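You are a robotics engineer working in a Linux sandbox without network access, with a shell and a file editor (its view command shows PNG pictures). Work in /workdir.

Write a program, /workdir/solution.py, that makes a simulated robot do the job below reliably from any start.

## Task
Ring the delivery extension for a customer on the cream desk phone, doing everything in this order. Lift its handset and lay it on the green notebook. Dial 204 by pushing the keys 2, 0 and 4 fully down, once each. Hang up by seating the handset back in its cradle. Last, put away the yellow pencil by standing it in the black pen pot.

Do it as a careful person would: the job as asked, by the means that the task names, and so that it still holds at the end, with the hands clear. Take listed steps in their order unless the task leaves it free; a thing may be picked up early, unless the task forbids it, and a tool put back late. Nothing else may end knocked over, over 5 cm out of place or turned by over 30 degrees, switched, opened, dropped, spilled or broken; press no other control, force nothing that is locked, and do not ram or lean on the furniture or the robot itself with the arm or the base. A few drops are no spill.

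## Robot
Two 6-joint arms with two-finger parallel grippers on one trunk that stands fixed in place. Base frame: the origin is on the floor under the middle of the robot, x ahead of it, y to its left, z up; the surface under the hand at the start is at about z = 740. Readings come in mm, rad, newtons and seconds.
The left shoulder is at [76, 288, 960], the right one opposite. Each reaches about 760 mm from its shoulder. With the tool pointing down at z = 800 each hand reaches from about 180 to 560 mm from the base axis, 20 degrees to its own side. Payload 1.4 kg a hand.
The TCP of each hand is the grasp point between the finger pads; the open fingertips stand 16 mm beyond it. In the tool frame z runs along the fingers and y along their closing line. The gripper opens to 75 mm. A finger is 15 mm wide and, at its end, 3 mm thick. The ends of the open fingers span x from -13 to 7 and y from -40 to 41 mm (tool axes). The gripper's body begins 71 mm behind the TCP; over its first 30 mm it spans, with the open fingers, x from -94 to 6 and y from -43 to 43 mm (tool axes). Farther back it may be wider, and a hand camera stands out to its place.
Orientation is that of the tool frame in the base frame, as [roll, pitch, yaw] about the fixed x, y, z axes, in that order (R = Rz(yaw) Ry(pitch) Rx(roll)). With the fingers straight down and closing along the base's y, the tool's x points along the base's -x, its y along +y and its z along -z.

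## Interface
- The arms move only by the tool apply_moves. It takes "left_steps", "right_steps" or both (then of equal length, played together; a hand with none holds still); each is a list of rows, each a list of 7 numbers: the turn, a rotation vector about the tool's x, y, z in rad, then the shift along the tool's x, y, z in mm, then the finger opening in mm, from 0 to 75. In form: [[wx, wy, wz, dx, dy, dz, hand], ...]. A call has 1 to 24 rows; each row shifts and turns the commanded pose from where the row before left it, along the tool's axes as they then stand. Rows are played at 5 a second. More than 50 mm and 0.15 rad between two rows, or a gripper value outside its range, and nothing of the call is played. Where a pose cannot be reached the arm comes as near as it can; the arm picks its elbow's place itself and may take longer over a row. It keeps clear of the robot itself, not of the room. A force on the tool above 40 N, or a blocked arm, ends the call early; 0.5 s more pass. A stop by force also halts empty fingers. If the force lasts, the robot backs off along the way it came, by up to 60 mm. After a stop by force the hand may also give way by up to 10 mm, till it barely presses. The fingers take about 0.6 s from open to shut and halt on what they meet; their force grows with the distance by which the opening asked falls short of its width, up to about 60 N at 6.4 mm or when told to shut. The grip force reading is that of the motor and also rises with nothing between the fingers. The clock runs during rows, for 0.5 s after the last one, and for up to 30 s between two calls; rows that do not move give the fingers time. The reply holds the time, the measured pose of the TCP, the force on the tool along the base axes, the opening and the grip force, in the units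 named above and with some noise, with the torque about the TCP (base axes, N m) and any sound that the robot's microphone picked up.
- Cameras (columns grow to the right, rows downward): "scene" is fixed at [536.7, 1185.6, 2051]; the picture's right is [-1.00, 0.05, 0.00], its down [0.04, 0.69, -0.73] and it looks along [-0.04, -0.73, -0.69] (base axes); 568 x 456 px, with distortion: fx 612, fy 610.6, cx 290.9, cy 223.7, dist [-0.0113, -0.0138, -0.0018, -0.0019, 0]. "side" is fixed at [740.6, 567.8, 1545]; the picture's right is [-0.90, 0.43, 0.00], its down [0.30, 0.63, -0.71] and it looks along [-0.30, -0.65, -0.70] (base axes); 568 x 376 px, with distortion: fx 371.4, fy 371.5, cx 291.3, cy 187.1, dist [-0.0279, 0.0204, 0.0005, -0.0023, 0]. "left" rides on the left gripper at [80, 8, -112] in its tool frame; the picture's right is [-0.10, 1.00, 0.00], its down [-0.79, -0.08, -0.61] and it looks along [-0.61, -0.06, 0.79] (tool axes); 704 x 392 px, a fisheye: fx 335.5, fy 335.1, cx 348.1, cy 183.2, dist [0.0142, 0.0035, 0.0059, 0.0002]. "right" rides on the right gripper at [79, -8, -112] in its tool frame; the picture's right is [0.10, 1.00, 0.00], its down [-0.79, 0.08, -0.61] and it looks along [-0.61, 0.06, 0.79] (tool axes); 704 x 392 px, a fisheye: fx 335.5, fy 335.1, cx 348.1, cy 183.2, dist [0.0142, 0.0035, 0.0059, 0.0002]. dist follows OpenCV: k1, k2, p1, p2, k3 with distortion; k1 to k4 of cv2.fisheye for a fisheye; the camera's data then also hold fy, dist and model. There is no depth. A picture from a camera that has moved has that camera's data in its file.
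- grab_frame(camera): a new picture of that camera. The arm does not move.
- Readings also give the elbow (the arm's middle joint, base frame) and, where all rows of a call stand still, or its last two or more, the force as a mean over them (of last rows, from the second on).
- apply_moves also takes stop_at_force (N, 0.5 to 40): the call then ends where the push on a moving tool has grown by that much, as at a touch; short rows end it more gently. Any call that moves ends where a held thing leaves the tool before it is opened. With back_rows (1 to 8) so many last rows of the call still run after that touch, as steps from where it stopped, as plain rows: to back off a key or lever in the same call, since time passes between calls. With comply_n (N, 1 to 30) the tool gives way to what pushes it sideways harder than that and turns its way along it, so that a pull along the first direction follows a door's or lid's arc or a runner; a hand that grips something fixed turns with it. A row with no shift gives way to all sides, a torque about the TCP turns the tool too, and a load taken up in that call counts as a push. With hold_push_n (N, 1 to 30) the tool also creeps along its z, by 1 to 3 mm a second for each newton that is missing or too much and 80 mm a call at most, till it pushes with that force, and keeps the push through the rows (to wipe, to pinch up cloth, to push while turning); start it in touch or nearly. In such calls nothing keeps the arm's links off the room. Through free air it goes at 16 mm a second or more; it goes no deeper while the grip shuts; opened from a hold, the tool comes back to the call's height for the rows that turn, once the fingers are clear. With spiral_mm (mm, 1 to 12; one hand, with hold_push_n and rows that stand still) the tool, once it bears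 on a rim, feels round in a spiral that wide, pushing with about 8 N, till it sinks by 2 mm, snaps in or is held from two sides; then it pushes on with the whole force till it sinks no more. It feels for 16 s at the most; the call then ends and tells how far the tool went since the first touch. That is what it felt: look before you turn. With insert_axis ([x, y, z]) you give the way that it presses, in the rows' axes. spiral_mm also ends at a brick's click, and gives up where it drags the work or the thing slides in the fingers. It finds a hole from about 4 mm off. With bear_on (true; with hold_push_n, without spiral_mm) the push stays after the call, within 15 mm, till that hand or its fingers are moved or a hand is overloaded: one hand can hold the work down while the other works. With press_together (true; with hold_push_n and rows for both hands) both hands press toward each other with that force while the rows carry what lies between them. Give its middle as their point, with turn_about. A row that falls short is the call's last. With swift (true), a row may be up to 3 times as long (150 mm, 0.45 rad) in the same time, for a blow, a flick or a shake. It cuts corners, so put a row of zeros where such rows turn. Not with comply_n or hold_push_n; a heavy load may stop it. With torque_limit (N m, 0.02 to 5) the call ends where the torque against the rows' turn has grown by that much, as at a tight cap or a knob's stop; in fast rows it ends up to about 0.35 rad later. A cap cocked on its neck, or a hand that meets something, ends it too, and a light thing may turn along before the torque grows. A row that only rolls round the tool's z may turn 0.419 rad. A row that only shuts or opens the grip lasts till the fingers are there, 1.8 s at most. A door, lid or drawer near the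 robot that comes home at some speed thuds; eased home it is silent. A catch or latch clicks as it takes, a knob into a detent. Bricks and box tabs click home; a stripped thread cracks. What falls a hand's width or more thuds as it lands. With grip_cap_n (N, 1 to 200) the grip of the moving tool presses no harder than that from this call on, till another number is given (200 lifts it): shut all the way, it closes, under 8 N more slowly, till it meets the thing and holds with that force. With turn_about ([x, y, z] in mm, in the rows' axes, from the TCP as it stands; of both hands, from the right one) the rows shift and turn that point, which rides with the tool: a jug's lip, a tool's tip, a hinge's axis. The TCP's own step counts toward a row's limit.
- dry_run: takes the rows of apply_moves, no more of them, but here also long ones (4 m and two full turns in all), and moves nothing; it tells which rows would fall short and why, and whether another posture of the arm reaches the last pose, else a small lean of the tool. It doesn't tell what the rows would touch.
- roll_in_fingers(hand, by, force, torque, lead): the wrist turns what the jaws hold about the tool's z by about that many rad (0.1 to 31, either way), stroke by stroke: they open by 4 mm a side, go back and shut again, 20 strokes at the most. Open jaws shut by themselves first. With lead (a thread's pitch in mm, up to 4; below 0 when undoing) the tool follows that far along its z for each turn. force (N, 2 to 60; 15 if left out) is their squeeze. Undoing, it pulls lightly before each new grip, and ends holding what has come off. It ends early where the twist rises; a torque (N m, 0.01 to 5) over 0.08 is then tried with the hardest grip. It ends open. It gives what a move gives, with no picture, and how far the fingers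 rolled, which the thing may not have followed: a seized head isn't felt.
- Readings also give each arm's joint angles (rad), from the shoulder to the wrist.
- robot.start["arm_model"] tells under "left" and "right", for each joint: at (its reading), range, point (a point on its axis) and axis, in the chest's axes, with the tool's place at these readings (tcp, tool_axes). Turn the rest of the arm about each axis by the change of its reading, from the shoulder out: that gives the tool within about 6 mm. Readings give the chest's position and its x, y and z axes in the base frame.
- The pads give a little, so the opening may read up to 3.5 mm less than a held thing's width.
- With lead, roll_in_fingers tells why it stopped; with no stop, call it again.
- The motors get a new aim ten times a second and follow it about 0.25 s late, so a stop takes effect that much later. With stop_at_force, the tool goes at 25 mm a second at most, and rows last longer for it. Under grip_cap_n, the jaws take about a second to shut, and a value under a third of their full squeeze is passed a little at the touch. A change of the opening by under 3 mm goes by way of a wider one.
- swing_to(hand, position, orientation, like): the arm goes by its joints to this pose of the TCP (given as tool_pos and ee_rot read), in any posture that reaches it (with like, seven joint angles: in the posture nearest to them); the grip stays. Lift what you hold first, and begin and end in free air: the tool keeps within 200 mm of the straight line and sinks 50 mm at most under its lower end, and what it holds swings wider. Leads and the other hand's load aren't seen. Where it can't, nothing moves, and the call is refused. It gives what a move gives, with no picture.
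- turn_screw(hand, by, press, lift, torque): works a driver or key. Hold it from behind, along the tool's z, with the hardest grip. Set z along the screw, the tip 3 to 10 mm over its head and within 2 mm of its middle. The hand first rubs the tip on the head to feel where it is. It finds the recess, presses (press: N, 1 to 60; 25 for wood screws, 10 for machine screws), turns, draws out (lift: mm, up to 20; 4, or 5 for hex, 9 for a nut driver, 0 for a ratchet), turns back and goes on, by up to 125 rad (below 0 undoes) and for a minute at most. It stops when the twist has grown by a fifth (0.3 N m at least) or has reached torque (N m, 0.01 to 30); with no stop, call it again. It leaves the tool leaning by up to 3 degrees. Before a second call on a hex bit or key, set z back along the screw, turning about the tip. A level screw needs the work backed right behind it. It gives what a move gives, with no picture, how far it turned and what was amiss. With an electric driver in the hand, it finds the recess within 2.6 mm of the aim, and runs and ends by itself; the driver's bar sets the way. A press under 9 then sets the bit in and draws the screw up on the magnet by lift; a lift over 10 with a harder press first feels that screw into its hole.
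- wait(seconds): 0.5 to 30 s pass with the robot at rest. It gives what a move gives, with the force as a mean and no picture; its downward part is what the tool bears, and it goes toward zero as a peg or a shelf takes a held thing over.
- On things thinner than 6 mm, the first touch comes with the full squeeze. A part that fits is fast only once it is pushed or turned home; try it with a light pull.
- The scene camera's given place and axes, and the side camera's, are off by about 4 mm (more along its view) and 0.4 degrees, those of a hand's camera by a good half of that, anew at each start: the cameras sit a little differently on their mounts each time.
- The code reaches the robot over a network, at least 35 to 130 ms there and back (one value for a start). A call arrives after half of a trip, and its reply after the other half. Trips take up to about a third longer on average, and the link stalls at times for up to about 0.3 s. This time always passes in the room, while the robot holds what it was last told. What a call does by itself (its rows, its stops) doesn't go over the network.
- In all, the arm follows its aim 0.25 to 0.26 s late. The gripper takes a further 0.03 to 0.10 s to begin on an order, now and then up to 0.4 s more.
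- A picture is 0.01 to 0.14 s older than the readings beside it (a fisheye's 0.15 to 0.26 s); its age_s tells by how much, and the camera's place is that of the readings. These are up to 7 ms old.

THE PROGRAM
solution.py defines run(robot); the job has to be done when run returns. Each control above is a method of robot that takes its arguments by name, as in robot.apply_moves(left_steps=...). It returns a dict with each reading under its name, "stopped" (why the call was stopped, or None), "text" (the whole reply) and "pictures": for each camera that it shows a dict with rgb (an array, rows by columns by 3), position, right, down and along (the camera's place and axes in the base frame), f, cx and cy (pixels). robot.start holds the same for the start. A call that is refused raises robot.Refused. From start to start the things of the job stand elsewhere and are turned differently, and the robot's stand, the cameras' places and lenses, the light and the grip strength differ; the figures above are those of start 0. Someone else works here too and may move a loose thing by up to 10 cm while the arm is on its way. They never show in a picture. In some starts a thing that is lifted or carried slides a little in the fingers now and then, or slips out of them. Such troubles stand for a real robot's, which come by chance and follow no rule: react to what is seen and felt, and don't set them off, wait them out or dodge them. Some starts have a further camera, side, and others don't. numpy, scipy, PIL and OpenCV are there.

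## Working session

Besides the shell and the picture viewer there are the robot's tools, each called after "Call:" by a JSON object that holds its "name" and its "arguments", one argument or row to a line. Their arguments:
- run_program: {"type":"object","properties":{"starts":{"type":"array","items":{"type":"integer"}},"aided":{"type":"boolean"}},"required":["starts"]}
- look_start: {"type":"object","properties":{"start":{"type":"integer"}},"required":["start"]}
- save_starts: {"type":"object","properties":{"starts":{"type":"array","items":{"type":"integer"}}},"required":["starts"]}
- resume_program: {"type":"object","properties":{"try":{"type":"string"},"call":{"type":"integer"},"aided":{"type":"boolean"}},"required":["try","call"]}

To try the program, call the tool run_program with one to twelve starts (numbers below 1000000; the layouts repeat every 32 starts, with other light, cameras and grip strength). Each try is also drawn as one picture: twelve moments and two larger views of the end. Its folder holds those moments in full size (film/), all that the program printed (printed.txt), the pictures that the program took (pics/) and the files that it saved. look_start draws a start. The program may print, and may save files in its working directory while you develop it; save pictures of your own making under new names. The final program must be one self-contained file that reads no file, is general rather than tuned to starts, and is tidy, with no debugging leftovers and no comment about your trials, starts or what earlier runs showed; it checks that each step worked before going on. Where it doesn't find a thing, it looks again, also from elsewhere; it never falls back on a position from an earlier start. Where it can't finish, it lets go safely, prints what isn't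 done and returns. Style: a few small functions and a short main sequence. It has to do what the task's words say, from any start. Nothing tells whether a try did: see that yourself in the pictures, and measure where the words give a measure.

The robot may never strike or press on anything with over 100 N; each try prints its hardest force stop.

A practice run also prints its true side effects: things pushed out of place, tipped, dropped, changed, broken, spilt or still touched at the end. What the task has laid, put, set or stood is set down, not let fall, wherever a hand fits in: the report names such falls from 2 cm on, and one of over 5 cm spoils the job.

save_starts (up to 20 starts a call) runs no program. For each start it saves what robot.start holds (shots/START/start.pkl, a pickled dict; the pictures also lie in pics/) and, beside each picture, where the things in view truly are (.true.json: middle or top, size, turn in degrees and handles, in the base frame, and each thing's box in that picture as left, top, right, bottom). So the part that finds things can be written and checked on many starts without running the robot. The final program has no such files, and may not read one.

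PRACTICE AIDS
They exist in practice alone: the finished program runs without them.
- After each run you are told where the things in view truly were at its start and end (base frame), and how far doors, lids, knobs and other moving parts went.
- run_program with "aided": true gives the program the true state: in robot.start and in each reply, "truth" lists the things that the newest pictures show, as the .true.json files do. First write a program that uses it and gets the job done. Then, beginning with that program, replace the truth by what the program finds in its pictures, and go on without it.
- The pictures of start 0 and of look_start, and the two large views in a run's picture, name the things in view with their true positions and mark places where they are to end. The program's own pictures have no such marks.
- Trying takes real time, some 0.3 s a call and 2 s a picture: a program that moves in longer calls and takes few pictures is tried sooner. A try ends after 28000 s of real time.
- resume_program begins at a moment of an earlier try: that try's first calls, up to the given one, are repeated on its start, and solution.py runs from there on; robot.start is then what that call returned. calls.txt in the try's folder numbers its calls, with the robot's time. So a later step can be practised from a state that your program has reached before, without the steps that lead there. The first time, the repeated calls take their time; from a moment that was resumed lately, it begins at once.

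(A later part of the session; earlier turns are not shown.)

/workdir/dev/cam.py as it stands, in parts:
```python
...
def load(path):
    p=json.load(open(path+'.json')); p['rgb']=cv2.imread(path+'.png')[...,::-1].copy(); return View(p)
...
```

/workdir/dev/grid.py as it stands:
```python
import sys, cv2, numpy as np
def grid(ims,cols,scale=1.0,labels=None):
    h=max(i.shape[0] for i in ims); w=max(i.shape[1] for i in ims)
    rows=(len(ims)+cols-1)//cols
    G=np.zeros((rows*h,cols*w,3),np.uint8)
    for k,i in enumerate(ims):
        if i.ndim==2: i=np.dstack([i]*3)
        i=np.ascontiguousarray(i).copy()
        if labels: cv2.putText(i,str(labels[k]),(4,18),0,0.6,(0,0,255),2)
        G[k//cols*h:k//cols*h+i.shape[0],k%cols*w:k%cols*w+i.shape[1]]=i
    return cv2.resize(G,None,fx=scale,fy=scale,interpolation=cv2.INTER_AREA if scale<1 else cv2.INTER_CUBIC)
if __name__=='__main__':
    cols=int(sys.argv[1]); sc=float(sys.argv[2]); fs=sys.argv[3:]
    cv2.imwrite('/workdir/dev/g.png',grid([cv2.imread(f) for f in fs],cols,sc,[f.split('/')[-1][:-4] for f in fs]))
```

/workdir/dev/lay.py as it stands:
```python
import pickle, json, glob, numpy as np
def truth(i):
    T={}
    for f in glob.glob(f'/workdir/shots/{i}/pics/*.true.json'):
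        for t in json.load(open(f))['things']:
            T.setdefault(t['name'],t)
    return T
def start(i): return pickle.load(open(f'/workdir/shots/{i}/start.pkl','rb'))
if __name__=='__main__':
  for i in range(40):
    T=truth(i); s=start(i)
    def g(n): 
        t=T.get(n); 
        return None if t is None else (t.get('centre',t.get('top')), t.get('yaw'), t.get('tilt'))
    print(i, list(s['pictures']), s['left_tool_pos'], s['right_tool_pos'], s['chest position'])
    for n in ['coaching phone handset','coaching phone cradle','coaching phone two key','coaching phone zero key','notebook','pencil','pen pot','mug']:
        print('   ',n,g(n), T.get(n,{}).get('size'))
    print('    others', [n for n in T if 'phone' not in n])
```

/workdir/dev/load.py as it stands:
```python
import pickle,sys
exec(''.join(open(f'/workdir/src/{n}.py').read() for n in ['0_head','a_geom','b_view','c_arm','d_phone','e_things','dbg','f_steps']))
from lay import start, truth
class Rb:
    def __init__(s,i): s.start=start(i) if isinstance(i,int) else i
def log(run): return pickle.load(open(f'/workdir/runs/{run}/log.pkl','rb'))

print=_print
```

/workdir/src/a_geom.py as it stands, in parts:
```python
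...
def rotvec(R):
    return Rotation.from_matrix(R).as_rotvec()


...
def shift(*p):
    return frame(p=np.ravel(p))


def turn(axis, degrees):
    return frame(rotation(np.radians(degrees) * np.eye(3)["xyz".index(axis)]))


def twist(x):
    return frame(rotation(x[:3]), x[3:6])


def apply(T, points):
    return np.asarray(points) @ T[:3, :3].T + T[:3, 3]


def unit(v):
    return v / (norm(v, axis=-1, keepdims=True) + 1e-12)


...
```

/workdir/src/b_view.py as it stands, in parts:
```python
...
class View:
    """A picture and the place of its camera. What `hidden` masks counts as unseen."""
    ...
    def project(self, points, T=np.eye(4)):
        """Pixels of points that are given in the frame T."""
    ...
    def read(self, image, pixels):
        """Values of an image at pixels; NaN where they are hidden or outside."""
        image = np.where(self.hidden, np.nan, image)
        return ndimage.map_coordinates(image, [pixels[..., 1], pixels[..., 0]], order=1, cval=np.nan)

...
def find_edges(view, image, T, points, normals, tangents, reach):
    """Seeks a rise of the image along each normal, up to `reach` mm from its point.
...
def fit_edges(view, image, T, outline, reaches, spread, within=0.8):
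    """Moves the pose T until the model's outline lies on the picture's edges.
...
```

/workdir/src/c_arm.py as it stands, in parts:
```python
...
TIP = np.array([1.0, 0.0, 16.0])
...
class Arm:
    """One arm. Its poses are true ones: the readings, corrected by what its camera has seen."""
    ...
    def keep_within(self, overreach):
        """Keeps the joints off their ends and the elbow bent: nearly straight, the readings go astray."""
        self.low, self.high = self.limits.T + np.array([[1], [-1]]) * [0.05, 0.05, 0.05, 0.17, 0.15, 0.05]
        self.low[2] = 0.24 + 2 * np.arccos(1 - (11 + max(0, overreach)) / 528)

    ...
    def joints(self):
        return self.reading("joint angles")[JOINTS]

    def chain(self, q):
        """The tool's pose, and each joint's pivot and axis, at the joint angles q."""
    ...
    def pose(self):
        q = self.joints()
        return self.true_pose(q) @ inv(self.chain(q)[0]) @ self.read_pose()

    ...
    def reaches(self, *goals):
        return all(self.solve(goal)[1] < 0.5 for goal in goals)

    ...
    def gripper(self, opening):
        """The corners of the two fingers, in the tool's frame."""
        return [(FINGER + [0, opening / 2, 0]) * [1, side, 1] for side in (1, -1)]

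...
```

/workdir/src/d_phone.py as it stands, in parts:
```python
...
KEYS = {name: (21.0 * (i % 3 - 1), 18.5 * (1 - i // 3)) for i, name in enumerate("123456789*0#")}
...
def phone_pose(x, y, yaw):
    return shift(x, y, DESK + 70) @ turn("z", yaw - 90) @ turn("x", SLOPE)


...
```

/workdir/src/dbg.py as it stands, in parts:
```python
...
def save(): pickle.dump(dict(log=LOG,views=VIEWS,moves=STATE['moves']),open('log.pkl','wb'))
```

View /workdir/dev/g.png

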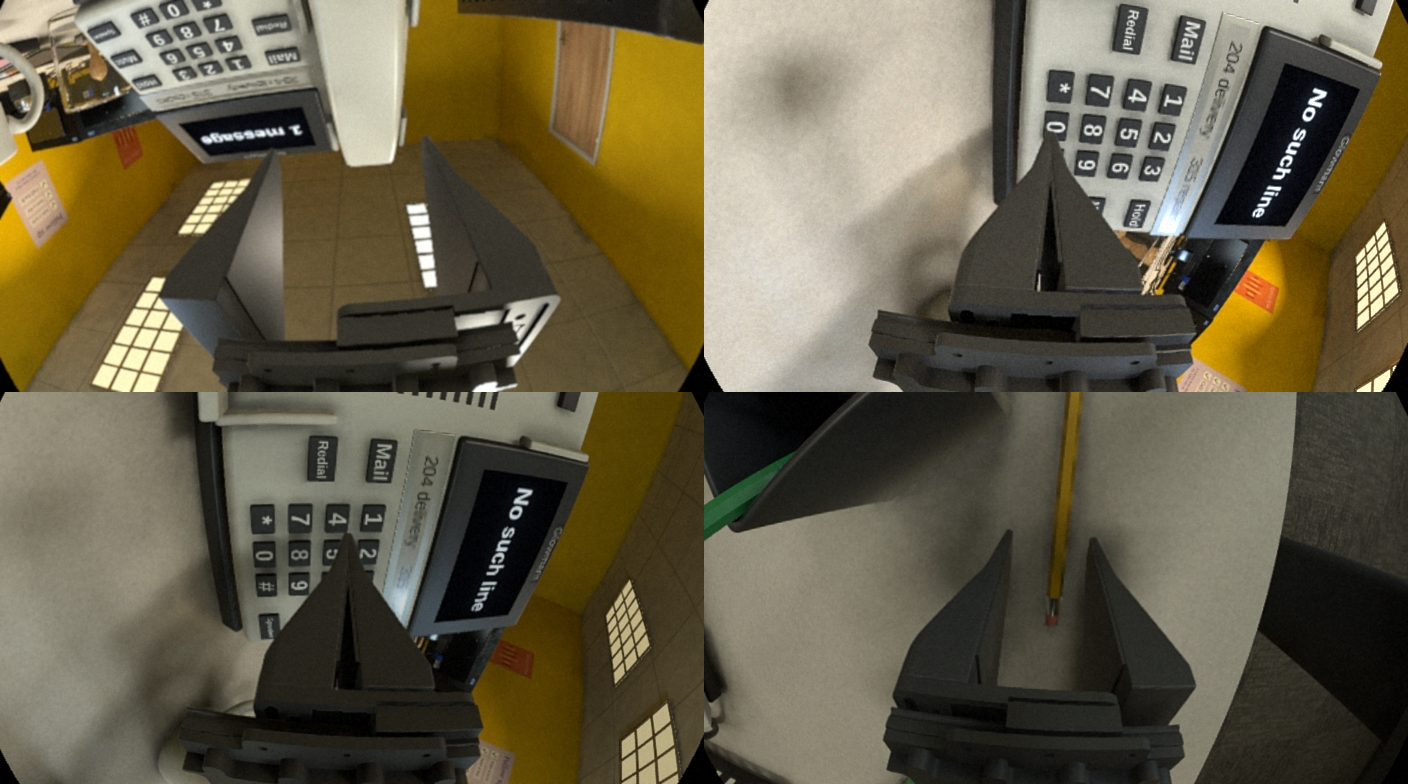

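```bash
cd /workdir/dev && python3 - <<'E'
exec(open('load.py').read())
from PIL import Image
ims=[]
for i,side in ((0,'right'),(5,'left'),(7,'right'),(9,'left')):
    s=start(i); a=Arm(Rb(i),side,dict(s)); v=View(s['pictures'][side]); T=v.pose@inv(a.mount)
    print(i,side,a.mount[:3,3],s[side+'_opening'])
    im=cv2.resize(s['pictures'][side]['rgb'][110:310,140:570],None,fx=2,fy=2,interpolation=cv2.INTER_CUBIC)
    im=np.uint8(255*(im/255.)**0.6)
    for f in a.gripper(75):
        for p in v.project(f,T): cv2.circle(im,tuple(np.int32((p-[140,110]+.5)*2)),2,(255,0,0),-1)
    ims.append(im)
Image.fromarray(np.vstack([np.hstack(ims[:2]),np.hstack(ims[2:])])).save('g.png')
E
```

```text
0 right [  79.5   -7.8 -111.9] 75.1
5 left [  79.2    7.9 -111.8] 75.0
7 right [  79.8   -7.7 -111.7] 75.1
9 left [  79.7    7.6 -111.6] 75.0
```

View /workdir/dev/g.png

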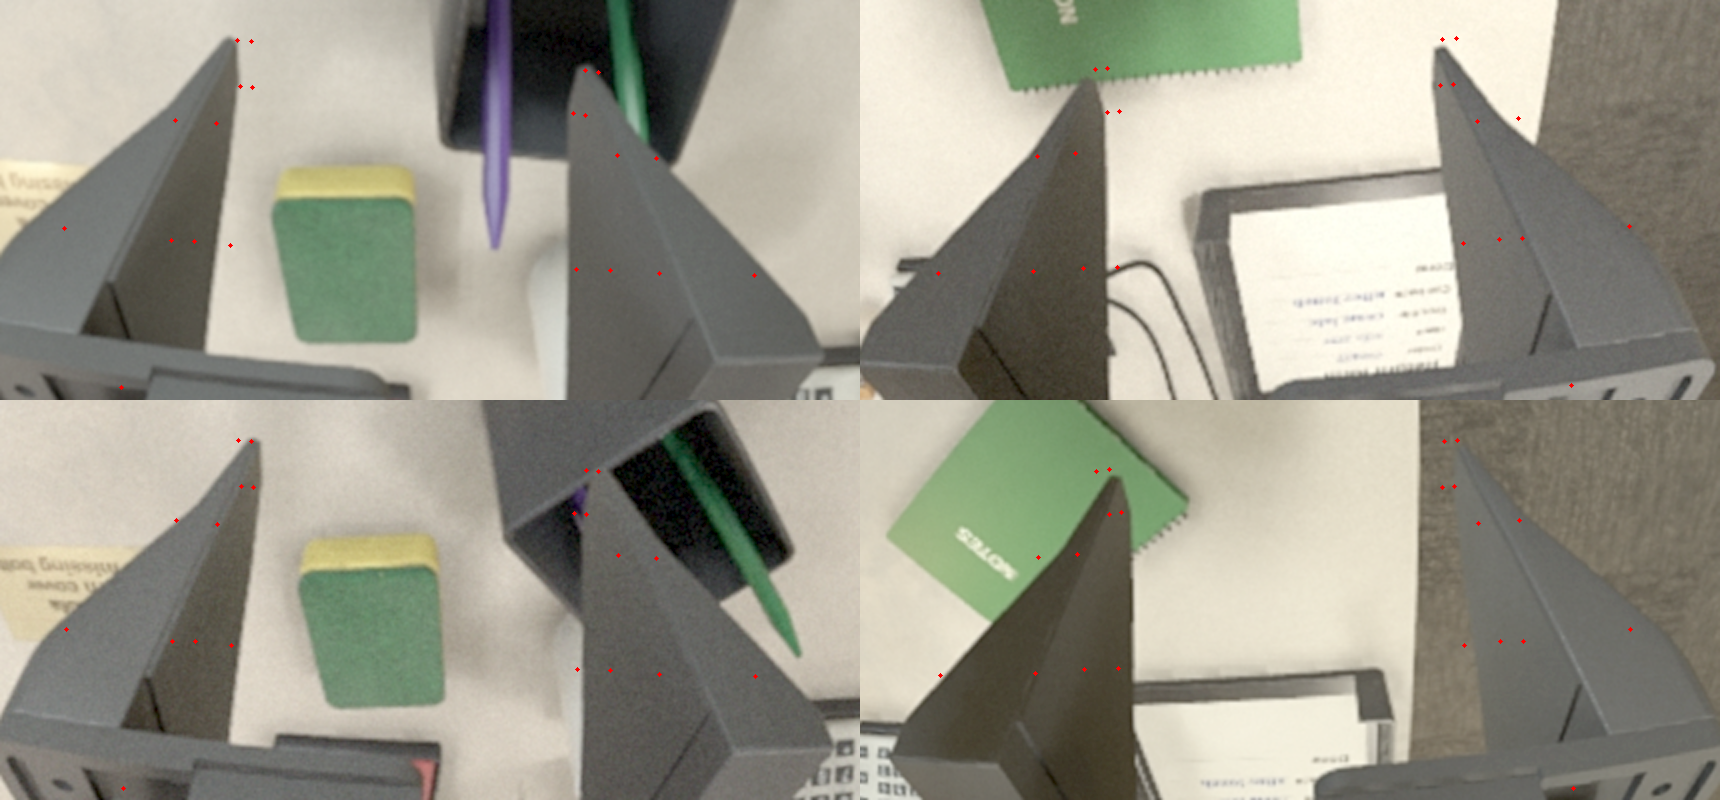

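```bash
cd /workdir/dev && cat > fing.py <<'E'
exec(open('load.py').read())
import glob
data=[]
for i in range(40):
    s=start(i)
    for side in ('left','right'):
        a=Arm(Rb(i),side,dict(s)); v=View(s['pictures'][side],a.mount); data.append((f'{i}{side}',v,75.0))
for run in sorted(glob.glob('../runs/009*')+glob.glob('../runs/010*')):
    L=pickle.load(open(run+'/log.pkl','rb')); i=int(run.split('start')[1]); s=start(i)
    vs=[v for v in L['views'] if abs(v['opening']-34)<1][:1]
    for v in vs:
        a=Arm(Rb(i),v['side'],dict(s)); data.append((f"{i}{v['side']}",View(v['picture'],a.mount),34.0))
def verts(m):
    xa,za,xb,zb,x1,x2,t0,t1,z1,t2,t3=m
    return np.array([(x2,0,-35),(x1,0,-8),(xb,0,zb),(xa,0,za),(xa,t0,za),(7,t1,z1),(7,t2,-22),(7,t3,-35)])
CNT=[8,8,3,2,7,5,5]
def outline(m,o):
    V=verts(m); P=[];N=[];Tn=[]
    for side in (1,-1):
        W=(V+[0,o/2,0])*[1,side,1]
        for a,b,c in zip(W,W[1:],CNT):
            for t in (np.arange(c)+1)/(c+1):
                p=a+t*(b-a); P.append(p); Tn.append(unit(b-a)); N.append(side*unit(np.cross(b-a,p-[80,0,-112])))
    return np.array(P),np.array(N),np.array(Tn)
m=np.array([7,16,-5,16,-20,-45,2.7,5.5,-8,11,17.])
P,N,Tn=outline(m,75); print(N[0],N[-1],N[19])
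names=sorted({d[0] for d in data}); X={n:np.zeros(6) for n in names}
scale=np.r_[np.radians([.25]*3),2.2,2.2,2.2]
def pose(v,x): # tool as it truly lies, camera fixed at nominal
    return v.pose@twist(x*scale)@inv(v.pose)
for it in range(4):
    obs=[]
    for n,v,o in data:
        img=np.sqrt(v.rgb.max(axis=2)); T=pose(v,X[n]) 
        T,ag,seen=fit_edges(v,img,T,lambda eye:outline(m,o),(7,5,3,2) if it<2 else (3,2,1.5),(.3,.3,.3,5,5,5))
        P,N,Tn=outline(m,o); sn,f,px,ac=find_edges(v,img,T,P,N,Tn,2)
        r=np.sum((v.project(P,T)-px)*ac,axis=1)
        f&=abs(r)<(3 if it<2 else 1.5)
        if f.sum()>0.8*len(P): 
            obs.append((n,v,o,f,px,ac)); D=inv(v.pose)@T@v.pose; X[n]=np.r_[rotvec(D[:3,:3]),D[:3,3]]/scale
    use=sorted({o[0] for o in obs}); 
    def res(z):
        mm=z[:len(m)]; out=[z[len(m):]]; O={o:outline(mm,o)[0] for o in (75.,34.)}
        for n,v,o,f,px,ac in obs:
            k=len(m)+6*use.index(n)
            out.append(np.sum((v.project(O[o][f],pose(v,z[k:k+6]))-px[f])*ac[f],axis=1)/0.4)
        return np.concatenate(out)
    z0=np.r_[m,np.concatenate([X[n] for n in use])]
    from scipy.sparse import lil_matrix
    r0=res(z0); S=lil_matrix((len(r0),len(z0))); 
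    for j in range(6*len(use)): S[j,len(m)+j]=1
    r=6*len(use)
    for n,v,o,f,px,ac in obs:
        k=len(m)+6*use.index(n); S[r:r+f.sum(),:len(m)]=1; S[r:r+f.sum(),k:k+6]=1; r+=f.sum()
    sol=least_squares(res,z0,jac_sparsity=S,loss='soft_l1',f_scale=2,max_nfev=40,x_scale='jac'); m=sol.x[:len(m)]
    for j,n in enumerate(use): X[n]=sol.x[len(m)+6*j:len(m)+6*j+6]
    E=np.array([X[n]*scale for n in use]); E[:,:3]=np.degrees(E[:,:3])
    np.set_printoptions(precision=2)
    print(it,len(obs),'model',m,'rms px',0.4*np.sqrt(np.mean(sol.fun[6*len(use):]**2)),'\n mean',E.mean(0),'sd',E.std(0))
R=np.full((len(obs),76),np.nan); r=6*len(use)
for j,o in enumerate(obs): R[j,o[3]]=sol.fun[r:r+o[3].sum()]*.4; r+=o[3].sum()
for side in ('left','right'): print(side,np.nanmean(R[[side in o[0] for o in obs]],0).round(1).reshape(2,-1))
for n in ('0right','4right','15right','26right','26left','0left','15left'):
    if n in use:
        v=[d[1] for d in data if d[0]==n][0]; print(n,apply(pose(v,X[n]),TIP)-TIP)
pickle.dump((m,X),open('fing.pkl','wb'))
E
time python3 fing.py
```

```text
[-0.2 -1.   0.2] [ 0.7 -0.6  0.3] [ 0.9 -0.   0.5]
0 54 model [  6.28  15.48  -5.09  15.88 -23.69 -40.14   2.52   6.44 -10.45  10.89  16.46] rms px 0.4969161463483783 
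 mean [-0.04 -0.11  0.   -0.23  0.03 -1.28] sd [0.16 0.14 0.19 1.39 1.24 2.24]
1 57 model [  6.22  13.11  -5.28  13.55 -22.01 -38.9    2.57   6.82 -14.39   9.98  15.39] rms px 0.46780940685515393 
 mean [ 0.02 -0.13  0.02 -0.12 -1.23  0.55] sd [0.15 0.14 0.2  1.38 1.22 2.22]
2 52 model [  6.34  12.36  -5.07  12.66 -21.42 -37.99   2.57   6.94 -15.13   9.8   15.26] rms px 0.33542736185256516 
 mean [ 0.04 -0.11  0.   -0.16 -1.57  1.26] sd [0.14 0.15 0.2  1.46 1.24 2.2 ]
3 52 model [  6.37  12.19  -4.97  12.48 -21.33 -37.72   2.57   6.97 -15.26   9.76  15.23] rms px 0.3316635865628374 
 mean [ 0.04 -0.11 -0.01 -0.17 -1.7   1.45] sd [0.13 0.16 0.19 1.44 1.27 2.17]
left [[ 0.2  0.4  0.4  0.4  0.3  0.3  0.2  0.2 -0.  -0.2 -0.3 -0.2 -0.2 -0.1 -0.   0.   0.  -0.   0.1  0.4 -0.1  0.1  0.1  0.1  0.1  0.   0.1  0.1  0.   0.1  0.1  0.1  0.
   0.1  0.1  0.   0.1 -0. ]
 [ 0.4  0.4  0.2  0.2  0.1  0.1 -0.1 -0.2 -0.1  0.1  0.2  0.1  0.1 -0.1 -0.2 -0.3  0.   0.1  0.1 -0.1  0.4  0.1  0.1  0.1  0.1  0.  -0.  -0.   0.1  0.   0.   0.1  0.1
   0.1  0.1 -0.   0.   0.1]]
right [[-0.1 -0.1  0.  -0.   0.   0.1  0.2  0.2  0.1 -0.1 -0.2 -0.1 -0.   0.   0.1  0.2  0.1  0.   0.   0.3 -0.2 -0.  -0.  -0.1 -0.1 -0.1 -0.1 -0.1 -0.1 -0.  -0.  -0.1 -0.1
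  -0.1 -0.1 -0.1 -0.1 -0.1]
 [-0.5 -0.5 -0.3 -0.3 -0.5 -0.6 -0.6 -0.4 -0.1  0.1  0.2  0.2  0.2  0.1  0.   0.1 -0.1 -0.1  0.1 -0.3  0.2 -0.  -0.  -0.1 -0.  -0.   0.  -0.   0.  -0.1 -0.1 -0.1 -0.
  -0.1 -0.1 -0.  -0.1 -0.1]]
0right [ 3.66 -2.52 -0.68]
4right [ 0.63 -2.1   1.95]
15right [ 5.12 -1.26  0.12]
26right [-1.51 -0.58  2.55]
0left [-0.26 -0.95  6.83]
real	0m27.947s
user	0m27.110s
sys	0m0.847s
```

```bash
cd /workdir && for i in 1 3 5 8 10 17; do echo "== $i"; grep -E "held|touch|slide|DROP|seated|stowed|  ! |display|key |find" runs/010_start$i/debug.txt | grep -v "heard: click'" | sed -E 's/^.*\[([0-9]+)\] (touch|slide)/[\1] \2/' | cut -c1-130; done
```

```text
== 1
[33] held 41.5 est [683.7  41.4 856. ] -0 50 handset ([680.0, 39.0, 856.0], -90.0, 50)
[37] held 41.5 est [637.6  43.5 909.7] -2 49 handset ([636.0, 44.0, 910.0], -90.0, 49)
[45] held 41.5 est [385.7 120.4 816.4] 4 -0 handset ([388.0, 122.0, 819.0], -86.0, 1)
[56] touch True [-0.9 -0.4 -2.5]
[59] held 41.5 est [385.6 120.  770.4] 4 -0 handset ([388.0, 121.0, 773.0], -86.0, 0)
[66] find handset ([388.0, 121.0, 772.0], -86.0, 0)
[100] key 2 4 0.39
[117] key 0 4 0.38
[139] key 4 4 0.99
[146] find handset ([388.0, 121.0, 772.0], -86.0, 0)
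[155] held 41.5 est [385.9 119.9 769.3] 4 -0 handset ([388.0, 121.0, 772.0], -86.0, 0)
[166] held 41.5 est [678.7  40.4 882.9] 0 50 handset ([675.0, 38.0, 883.0], -90.0, 50)
[180] touch True [18.1 -0.9 -1.2]
[182] held 41.5 est [696.6  40.  869.5] 0 51 handset ([692.0, 37.0, 870.0], -90.0, 50)
[195] slide True [0.2 0.3 1.8]
[198] held 41.5 est [683.6  43.1 856.9] 1 52 handset ([680.0, 42.0, 857.0], -90.0, 51)
[207] display 0.98
[207] seated handset ([681.0, 41.0, 856.0], -90.0, 50)
[245] touch True [-1.9  1.1  4.2]
[252] held 6.1 est [ 347.4 -146.2  780.7] 90 -1 pencil ([349.0, -141.0, 775.0], 180.0, 90)
[258] held 6.1 est [ 419.8 -250.4  959.2] 93 4 pencil ([418.0, -243.0, 957.0], -178.0, 94)
[263] held 6.1 est [ 423.3 -238.1  940. ] 22 90 pencil ([422.0, -237.0, 945.0], 101.0, 180)
[269] held 6.1 est [ 423.2 -238.2  939.7] 22 90 pencil ([422.0, -237.0, 945.0], 101.0, 180)
[284] touch True [ 435.7 -234.8  738.4]
[287] held 6.1 est [ 443.1 -234.4  829.9] 8 78 pencil ([444.0, -235.0, 835.0], 100.0, 169)
[294] stowed pencil ([438.0, -230.0, 808.0], 58.0, 134)
== 3
[32] held 41.6 est [683.5 139.9 857. ] 0 50 handset ([681.0, 139.0, 856.0], -90.0, 50)
[36] held 41.6 est [637.1 140.8 908.7] -1 49 handset ([635.0, 142.0, 907.0], -90.0, 49)
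[44] held 41.6 est [345.7 249.7 816.7] -9 -0 handset ([344.0, 250.0, 818.0], -99.0, 1)
[55] touch True [ 0.8 -0.5 -0.8]
[58] held 41.6 est [347.9 249.5 771.5] -10 0 handset ([346.0, 249.0, 773.0], -99.0, 0)
[65] find handset ([346.0, 249.0, 772.0], -99.0, 0)
[102] key 2 4 0.41
[128] key 0 4 0.54
[159] key 4 4 0.62
[166] find handset ([346.0, 249.0, 772.0], -99.0, 0)
[178] held 41.6 est [348.8 249.  771.7] -10 0 handset ([347.0, 249.0, 773.0], -99.0, 0)
[190] held 41.6 est [677.3 138.1 880.1] -0 50 handset ([674.0, 137.0, 878.0], -90.0, 49)
[198] touch True [15.9 -0.5 11. ]
[200] held 41.6 est [685.7 139.1 875.7] 0 51 handset ([682.0, 137.0, 874.0], -90.0, 49)
[211] slide True [ 1.7  0.9 12.8]
[214] held 41.6 est [675.8 142.7 865.6] 1 51 handset ([672.0, 142.0, 863.0], -90.0, 50)
[222] display 0.73
[222] seated handset ([681.0, 135.0, 856.0], -90.0, 50)
[263] touch True [ 1.  -1.1 -0.5]
[270] held 6.0 est [346.9 -39.5 777. ] 90 1 pencil ([350.0, -39.0, 776.0], 180.0, 90)
[276] held 6.0 est [ 367.8 -211.   971.7] 91 6 pencil ([367.0, -210.0, 972.0], -179.0, 96)
[281] held 6.0 est [ 364.6 -201.8  939.9] -14 90 pencil ([364.0, -202.0, 941.0], 139.0, 179)
[287] held 6.0 est [ 364.4 -201.7  939.5] -16 90 pencil ([363.0, -202.0, 940.0], 139.0, 179)
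[300] touch True [ 376.8 -198.1  741.6]
[303] held 6.0 est [ 380.1 -187.4  833.2] 52 79 pencil ([380.0, -188.0, 835.0], 139.0, 168)
[310] stowed pencil ([381.0, -192.0, 808.0], 152.0, 134)
== 5
[35] held 41.6 est [683.4  88.1 857.8] -1 50 handset ([681.0, 87.0, 856.0], -90.0, 50)
[39] held 41.6 est [636.8  89.5 910.4] -2 49 handset ([635.0, 91.0, 908.0], -91.0, 48)
[45] held 41.6 est [381.1 202.1 816.7] -77 0 handset ([379.0, 203.0, 817.0], -166.0, 1)
[58] touch True [ 0.9  2.2 -0.9]
[61] held 41.6 est [387.  202.  772.5] -77 0 handset ([385.0, 203.0, 773.0], -166.0, 1)
[68] find handset ([385.0, 203.0, 772.0], -166.0, 0)
[103] key 2 4 0.39
[125] key 0 4 0.52
[152] key 4 4 0.99
[159] find handset ([385.0, 203.0, 772.0], -166.0, 0)
[170] held 41.6 est [386.9 201.7 774.1] -77 1 handset ([386.0, 204.0, 773.0], -166.0, 0)
[183] held 41.6 est [675.8  87.3 878.9] -1 50 handset ([675.0, 86.0, 875.0], -91.0, 50)
[191] touch True [15.4  0.4 10.6]
[193] held 41.6 est [684.7  86.6 875.9] -1 50 handset ([684.0, 84.0, 874.0], -91.0, 50)
[205] slide True [ 0.3  0.8 10.8]
[208] held 41.6 est [675.   87.9 863.4] -0 52 handset ([675.0, 89.0, 861.0], -91.0, 52)
[213] display 0.99
[213] seated handset ([681.0, 88.0, 856.0], -90.0, 50)
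[253] touch True [ 0.5 -1.1  2.7]
[260] held 6.0 est [349.4 -95.5 781.8] 90 -0 pencil ([351.0, -92.0, 777.0], 179.0, 90)
[266] held 6.0 est [ 420.3 -172.2  953.7] 95 7 pencil ([419.0, -169.0, 951.0], -177.0, 97)
[271] held 6.0 est [ 421.4 -159.6  940.1] 165 90 pencil ([423.0, -159.0, 940.0], 112.0, 179)
[277] held 5.9 est [ 421.2 -159.5  939.7] 165 90 pencil ([423.0, -159.0, 940.0], 113.0, 179)
[292] touch True [ 431.4 -156.1  743.6]
[295] held 5.9 est [ 440.7 -152.6  835.9] 21 78 pencil ([443.0, -152.0, 836.0], 113.0, 169)
[301] stowed pencil ([440.0, -155.0, 818.0], 110.0, 143)
== 8
[35] held 41.5 est [491.7 478.6 858.2] 46 50 handset ([489.0, 473.0, 856.0], -45.0, 50)
[39] held 41.5 est [459.2 446.1 913.3] 44 49 handset ([456.0, 443.0, 911.0], -45.0, 49)
[45] held 41.5 est [393.5 287.1 817.8] 36 0 handset ([391.0, 287.0, 820.0], -55.0, 1)
[55] touch True [-0.7 -1.6 -1.4]
[58] held 41.5 est [393.8 283.7 771.7] 35 -0 handset ([391.0, 284.0, 774.0], -55.0, 1)
[65] find handset ([391.0, 284.0, 772.0], -55.0, 0)
[98] key 2 4 0.43
[115] key 0 4 0.59
[132] key 4 4 0.68
[139] find handset ([391.0, 284.0, 772.0], -55.0, 0)
[149] held 41.5 est [393.8 283.8 770.9] 35 -0 handset ([391.0, 283.0, 773.0], -55.0, 0)
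[159] held 41.5 est [488.9 472.9 884.5] 46 50 handset ([486.0, 467.0, 883.0], -44.0, 49)
[172] touch True [15.8 -1.4 -1.2]
[174] held 41.5 est [501.4 485.  868.9] 46 51 handset ([498.0, 478.0, 868.0], -45.0, 50)
[186] slide True [ 0.2 -0.1  1.8]
[189] held 41.5 est [491.4 478.  859.1] 46 52 handset ([487.0, 473.0, 857.0], -44.0, 51)
[194] display 0.99
[194] seated handset ([489.0, 474.0, 856.0], -45.0, 50)
[231] touch True [ 1.5  1.1 -0.4]
[238] held 5.9 est [391.9 102.4 780.5] 135 0 pencil ([384.0, 110.0, 780.0], -135.0, 90)
[244] held 5.9 est [513.1  74.2 975.2] 135 -0 pencil ([505.0, 77.0, 973.0], -135.0, 89)
[252] held 5.9 est [517.   76.6 940.5] 167 90 pencil ([513.0, 73.0, 944.0], 124.0, 179)
[258] held 5.9 est [516.9  76.7 940.8] 167 90 pencil ([512.0, 73.0, 945.0], 124.0, 179)
[273] touch True [521.7  77.6 739.1]
[276] held 5.9 est [531.1  88.1 830.1] 33 78 pencil ([528.0, 85.0, 834.0], 124.0, 169)
[282] stowed pencil ([520.0, 96.0, 808.0], 125.0, 134)
== 10
[30] held 41.6 est [684.7  88.2 856.5] -1 50 handset ([681.0, 90.0, 856.0], -90.0, 50)
[34] held 41.6 est [637.8  90.8 907.3] -2 48 handset ([634.0, 94.0, 906.0], -90.0, 48)
[42] held 41.6 est [342.  224.5 817.7] -13 0 handset ([340.0, 224.0, 823.0], -101.0, 1)
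[54] touch True [-1.1 -0.2 -5.5]
[57] held 41.6 est [341.2 223.9 767.3] -13 -0 handset ([340.0, 224.0, 773.0], -101.0, 0)
[64] find handset ([340.0, 224.0, 772.0], -101.0, 0)
[100] key 2 4 0.43
[123] key 0 4 0.58
[146] key 4 4 0.67
[153] find handset ([340.0, 224.0, 772.0], -101.0, 0)
[161] held 41.6 est [342.3 223.8 767. ] -12 -0 handset ([340.0, 224.0, 773.0], -101.0, 0)
[172] held 41.6 est [680.6  90.5 881.8] -0 50 handset ([675.0, 91.0, 881.0], -90.0, 50)
[186] touch True [18.3 -1.2  0.2]
[188] held 41.6 est [698.1  87.9 870.8] -1 51 handset ([692.0, 89.0, 870.0], -90.0, 50)
[201] slide True [-0.1 -1.1  2.5]
[204] held 41.6 est [685.2  89.7 858.4] -0 51 handset ([680.0, 91.0, 857.0], -90.0, 51)
[212] display 0.78
[212] seated handset ([681.0, 91.0, 856.0], -90.0, 50)
[251] touch True [-0.4  0.4  3.5]
[258] held 6.1 est [347.6 -92.8 779.2] 93 0 pencil ([349.0, -92.0, 774.0], -179.0, 91)
[264] held 6.1 est [ 435.9 -121.   948.4] 101 11 pencil ([434.0, -117.0, 945.0], -173.0, 101)
[269] held 6.1 est [ 429.7 -112.6  939.7] 27 90 pencil ([432.0, -113.0, 942.0], 117.0, 179)
[275] held 6.1 est [ 429.6 -112.7  939.3] 26 90 pencil ([431.0, -113.0, 941.0], 117.0, 179)
[289] touch True [ 439.  -106.3  740.5]
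[292] held 6.1 est [ 447.5 -102.6  832.1] 27 78 pencil ([450.0, -103.0, 835.0], 117.0, 169)
[298] stowed pencil ([447.0, -93.0, 808.0], 69.0, 134)
== 17
[35] held 41.6 est [685.9  -9.5 857.3] -1 50 handset ([681.0, -12.0, 856.0], -90.0, 50)
[39] held 41.6 est [640.   -6.8 908.9] -2 49 handset ([636.0, -5.0, 907.0], -90.0, 49)
[45] held 41.6 est [468.5 -31.8 817.1] -57 -0 handset ([467.0, -29.0, 820.0], -146.0, 1)
[58] touch True [ 0.7 -0.4 -3.8]
[61] held 41.6 est [469.8 -32.1 769.5] -57 0 handset ([469.0, -29.0, 773.0], -146.0, 1)
[68] find handset ([469.0, -29.0, 772.0], -146.0, 0)
[109] key 2 4 0.4
[130] key 0 4 0.51
[149] key 4 4 0.57
[156] find handset ([469.0, -29.0, 772.0], -146.0, 0)
[167] held 41.6 est [470.3 -32.2 769.8] -57 0 handset ([468.0, -29.0, 773.0], -146.0, 0)
[183] held 41.6 est [679.8  -9.8 882.2] -1 50 handset ([674.0, -12.0, 881.0], -91.0, 49)
[197] touch True [16.8 -1.3 -0.2]
[199] held 41.6 est [696.8 -11.1 869.4] -1 50 handset ([691.0, -14.0, 869.0], -91.0, 50)
[211] slide True [0.1 0.2 2.3]
[214] held 41.6 est [685.3  -8.1 858. ] -0 51 handset ([680.0, -10.0, 857.0], -90.0, 50)
[222] display 0.98
[222] seated handset ([681.0, -10.0, 856.0], -90.0, 50)
[252] touch True [ 0.8 -1.8  9.1]
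[259] held 5.9 est [ 353.6 -196.9  788.4] 90 0 pencil ([354.0, -191.0, 778.0], 179.0, 90)
[265] held 5.9 est [ 422.8 -287.8  964. ] 92 2 pencil ([422.0, -281.0, 956.0], -179.0, 92)
[270] held 5.9 est [ 425.  -277.1  939.1] 20 90 pencil ([424.0, -278.0, 939.0], 95.0, 180)
[276] held 5.9 est [ 424.8 -276.9  938.5] 14 90 pencil ([424.0, -278.0, 939.0], 95.0, 180)
[288] touch True [ 435.2 -276.4  743.1]
[291] held 5.9 est [ 445.2 -275.5  833.6] 3 79 pencil ([446.0, -276.0, 834.0], 96.0, 169)
[297] stowed pencil ([438.0, -275.0, 808.0], 104.0, 134)
```

```bash
cd /workdir/dev && cat > disp.py <<'E'
exec(open('load.py').read())
from PIL import Image
rows=[]
for run in sys.argv[1:]:
    L=log(run); row=[]
    txt=open(f'../runs/{run}/debug.txt').read()
    import re
    ns=[int(m) for m in re.findall(r'\[(\d+)\] (?:key \d|display)',txt)]
    first=[v['n'] for v in L['views'] if v['opening']<1 and v['phone'] is not None]
    for n in ([first[1]] if first else [])+ns:
        v=min(L['views'],key=lambda v:abs(v['n']-n)); V=View(v['picture'],v['pose'])
        x,y=np.meshgrid(np.arange(-48,52,.6),np.arange(134,80,-.6))
        row.append(np.nan_to_num(V.read(V.light,V.project(np.dstack([x,y,0*x+2]),v['phone'])))**2)
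    row+= [0*row[0]]*(7-len(row)); rows.append(np.hstack(row[:7]))
Image.fromarray(np.uint8(np.vstack(rows).clip(0,255))).save('g.png')
E
python3 disp.py 009_start0 009_start4 010_start1 010_start3 010_start5 010_start8 010_start10 010_start15 010_start17 010_start26; grep -E "push|click|back|key " ../runs/010_start1/debug.txt | head -34 | cut -c1-80; grep -E "push|click|back|key " ../runs/010_start5/debug.txt | head -34| cut -c1-80; python3 -c "
from lay import *
print(truth(0)['ballpoint'])"
```

```text
[87]  push 0.01 [-0.3 -1.2  5.5] 4.53
[88]  push -0.23 [ 0.5 -3.2  3.8] 6.12
[89]  push -0.42 [ 0.2 -4.1  2.1] 5.71
[90]  push -1.06 [ 0.6 -4.  -0.1] 7.08
[91]  push 0.22 [ 0.5 -3.9 -0.3] 7.1
[92]   ! 101.4 None ['heard: click']
[92]  push 0.77 [ 0.7 -3.7 -1.2] 7.11
[93]  push 2.06 [ 0.5 -3.6 -1.4] 6.81
[94]  push 3.33 [ 0.6 -3.5 -1.7] 10.91
[95]  push 4.52 [ 0.8 -3.9 -2. ] 16.63
[96]  back [-0.2 -6.8  5.1]
[100] key 2 4 0.39
[106]  push 0.17 [-0.8  1.5  5.7] 4.02
[107]  push -0.35 [ 0.2 -2.1  3.6] 7.2
[108]  push -1.68 [ 0.7 -1.4  0.8] 3.64
[109]  push 0.06 [-0.6  2.2  1.1] 3.17
[110]   ! 118.3 None ['heard: click']
[110]  push -1.28 [-0.1 -1.  -1.8] 5.02
[111]  push 0.04 [ 0.2 -0.6 -2. ] 6.95
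[112]  push 0.64 [-0.  -0.9 -2.9] 11.71
[113]  push 1.93 [ 0.1 -0.9 -3.1] 12.79
[114]  back [ 1.1 -3.5  7.3]
[117] key 0 4 0.38
[126]  push -0.36 [ 1.3 -1.5  5.1] 5.1
[127]  push -1.46 [ 0.7 -1.8  2.5] 9.35
[128]  push 0.21 [ 0.4 -0.5  2.7] 6.8
[129]  push -0.2 [ 0.5 -3.   0.8] 7.59
[130]  push -0.16 [ 0.6 -1.7 -0.7] 4.97
[131]   ! 137.9 None ['heard: click']
[131]  push 0.06 [ 0.4 -2.5 -1.9] 8.02
[132]  push 0.99 [ 0.5 -2.4 -2.5] 8.28
[133]  push 2.4 [ 0.4 -2.2 -2.6] 9.19
[134]  push 3.7 [ 0.5 -2.3 -2.8] 11.82
[135]  back [ 1.5 -5.2  5.8]
[89]  push 0.87 [-0.4 -0.1  6.4] 5.71
[90]  push 0.36 [0.4 0.6 4.4] 9.43
[91]  push -0.05 [-1.6 -0.5  2.5] 4.55
[92]  push -0.6 [-0.4 -1.1  0.4] 6.66
[93]   ! 108.8 None ['heard: click']
[93]  push -0.65 [-0.6 -1.3 -1.1] 6.74
[94]  push 0.84 [-0.6 -1.2 -1.2] 2.66
[95]  push 1.97 [-0.7 -0.9 -1.5] 1.91
[96]  push 2.86 [-0.2 -1.7 -2.1] 9.72
[97]  back [ 0.1 -5.3  5.2]
[103] key 2 4 0.39
[113]  push 0.5 [-0.9  1.8  6. ] 6.23
[114]  push 0.24 [0.2 1.8 4.2] 7.85
[115]  push 0.34 [-0.9  0.1  2.8] 4.3
[116]  push 0.26 [-0.6  2.7  1.3] 5.31
[117]  push 0.37 [-0.4  0.2 -0.1] 1.33
[118]   ! 133.1 None ['heard: click']
[118]  push 0.35 [-0.2  0.  -1.7] 6.89
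[119]  push 1.72 [-0.2  0.  -1.8] 6.34
[120]  push 2.89 [-0.3 -0.2 -2.1] 11.86
[121]  push 4.26 [-0.1 -0.1 -2.2] 11.13
[122]  back [ 0.6 -3.1  6.4]
[125] key 0 4 0.52
[136]  push 0.91 [-0.5  2.4  6.4] 4.58
[137]  push -0.04 [-0.6  0.9  4. ] 4.78
[138]  push -0.16 [-1.2  1.3  2.3] 5.3
[139]  push 0.29 [-0.1  2.8  1.3] 1.03
[140]  push 1.16 [ 0.3 -0.3  0.7] 5.78
[141]  push 1.16 [-0.1  2.4 -0.8] 6.12
[142]   ! 156.8 None ['heard: click']
[142]  push 1.57 [-1.2  5.2 -1.9] 3.06
[143]  push 2.22 [-1.3  4.3 -2.8] 6.4
[144]  push 3.4 [-1.   4.9 -3.1] 9.43
[145]  push 4.82 [-1.   5.  -3.2] 9.96
{'name': 'ballpoint', 'centre': [412.0, -270.0, 805.0], 'size': [8.0, 8.0, 140.0], 'yaw': -90.0, 'tilt': 32, 'foot_top_z': [744.0, 866.0], 'box': [260, 142, 279, 159]}
```

View /workdir/dev/g.png

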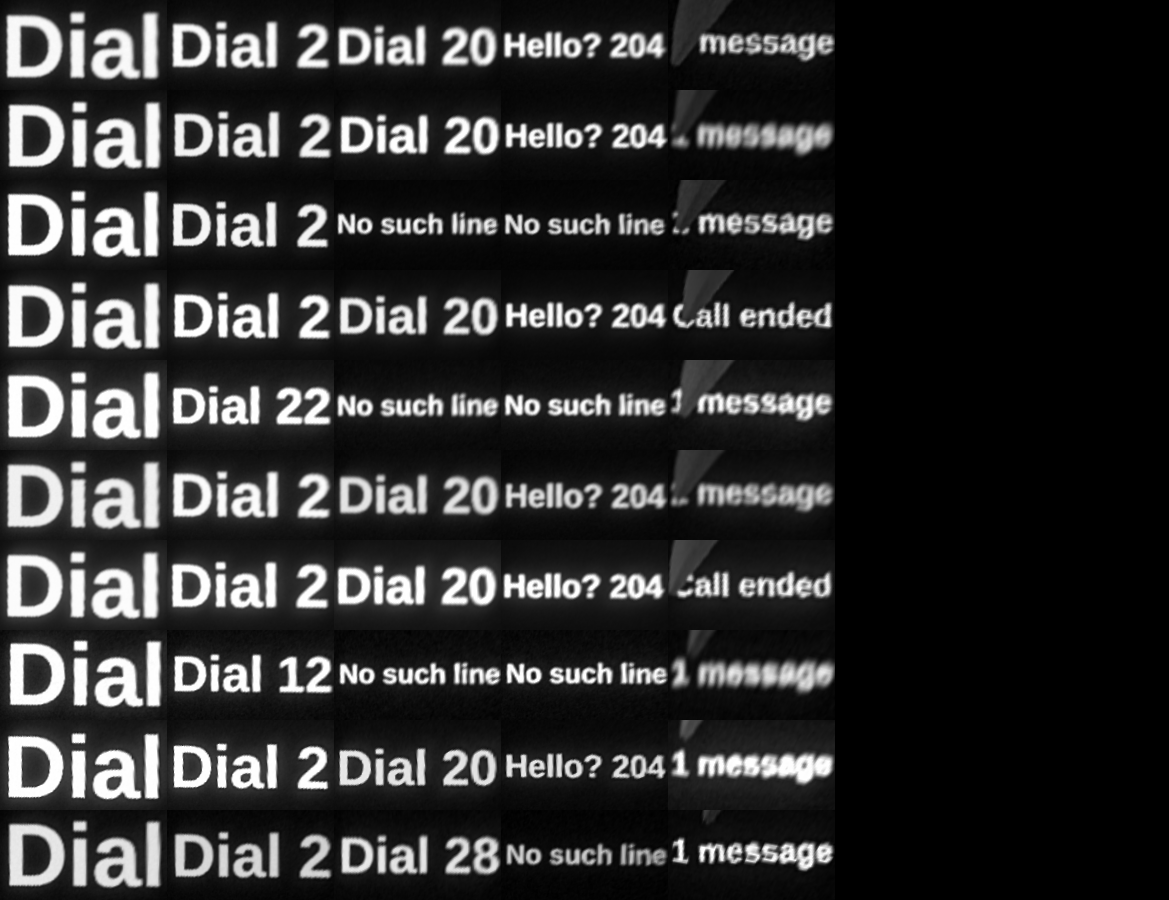

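```bash
cd /workdir/dev && python3 - <<'E'
exec(open('load.py').read())
s=start(0); a=Arm(Rb(0),'right',dict(s)); T,P,A=a.chain(a.joints()); print(apply(inv(T),P))
a.keep_within(10)
for x,y in ((681,-11),(681,139),(731,-11),(731,89)):
    ph=phone_pose(x-16,y-103,0)
    for side in ('right','left'):
      a=Arm(Rb(0),side,dict(s)); a.keep_within(10); out=[]
      for key in '204':
        for roll in (90,-90):
          ok=[lean for lean in range(-20,41,5) if a.reaches(ph@shift(*KEYS[key],-10)@turn("z", -90) @ turn("x", 180) @ turn("y", lean) @ turn("z", roll) @ shift(-TIP))]
          if roll==90 or not ok: out.append(f'{key}/{roll}:{(min(ok),max(ok)) if ok else None}')
      print(x,y,side,*out)
T=ph@turn("z", -90) @ turn("x", 180) @ turn("y", 15) @ turn("z", 90); print(T[:3,:3])
E
```

```text
[[ 338.2    1.8  -37.3]
 [ 317.9    1.6  -78.1]
 [ 197.5   -0.  -313.1]
 [ -44.    -0.4 -240.3]
 [ -83.5   -0.2 -166.3]
 [ -44.     0.  -131. ]]
681 -11 right 2/90:(-20, 15) 0/90:(-20, 25) 4/90:(-20, 20)
681 -11 left 2/90:None 2/-90:None 0/90:None 4/90:None
681 139 right 2/90:(-20, 0) 2/-90:None 0/90:(-20, 5) 4/90:(-20, 0) 4/-90:None
681 139 left 2/90:(-20, -5) 0/90:(-20, 5) 4/90:(-20, 5)
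731 -11 right 2/90:(-20, 5) 0/90:(-20, 15) 4/90:(-20, 5)
731 -11 left 2/90:None 2/-90:None 0/90:None 0/-90:None 4/90:None 4/-90:None
731 89 right 2/90:(-20, -10) 2/-90:None 0/90:(-20, 5) 4/90:(-20, -10) 4/-90:None
731 89 left 2/90:None 0/90:None 4/90:None
[[-0.   0.8  0.6]
 [ 1.   0.   0. ]
 [-0.   0.6 -0.8]]
```

```bash
cd /workdir && ls runs/010_start26/film; python3 dev/grid.py 2 1.0 runs/010_start26/film/$(ls runs/010_start26/film | sed -n 5p) runs/010_start26/film/$(ls runs/010_start26/film | sed -n 6p)
```

```text
00_0s.png
01_19s.png
02_43s.png
03_71s.png
04_94s.png
05_117s.png
06_146s.png
07_184s.png
08_229s.png
09_286s.png
10_332s.png
11_386s.png
```

View /workdir/dev/g.png

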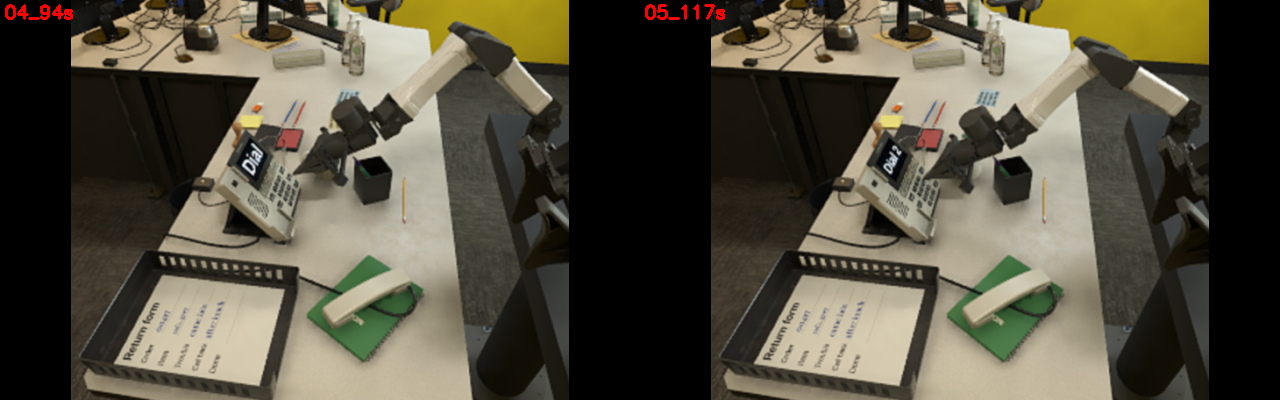

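```bash
cd /workdir/dev && cat > vw.py <<'E'
exec(open('load.py').read())
from grid import grid
ims=[];lab=[]
cols,sc=int(sys.argv[1]),float(sys.argv[2])
for a in sys.argv[3:]:
    run,ns=a.split(':'); L=log(run)
    for n in map(int,ns.split(',')):
        v=min(L['views'],key=lambda v:abs(v['n']-n)); ims.append(v['picture']['rgb'][...,::-1]); lab.append(f"{run[9:]}:{v['n']}")
cv2.imwrite('g.png',grid(ims,cols,sc,lab))
E
python3 vw.py 2 1 009_start0:44,60,154,168 010_start26:66,221
```

```text
(no output)
```

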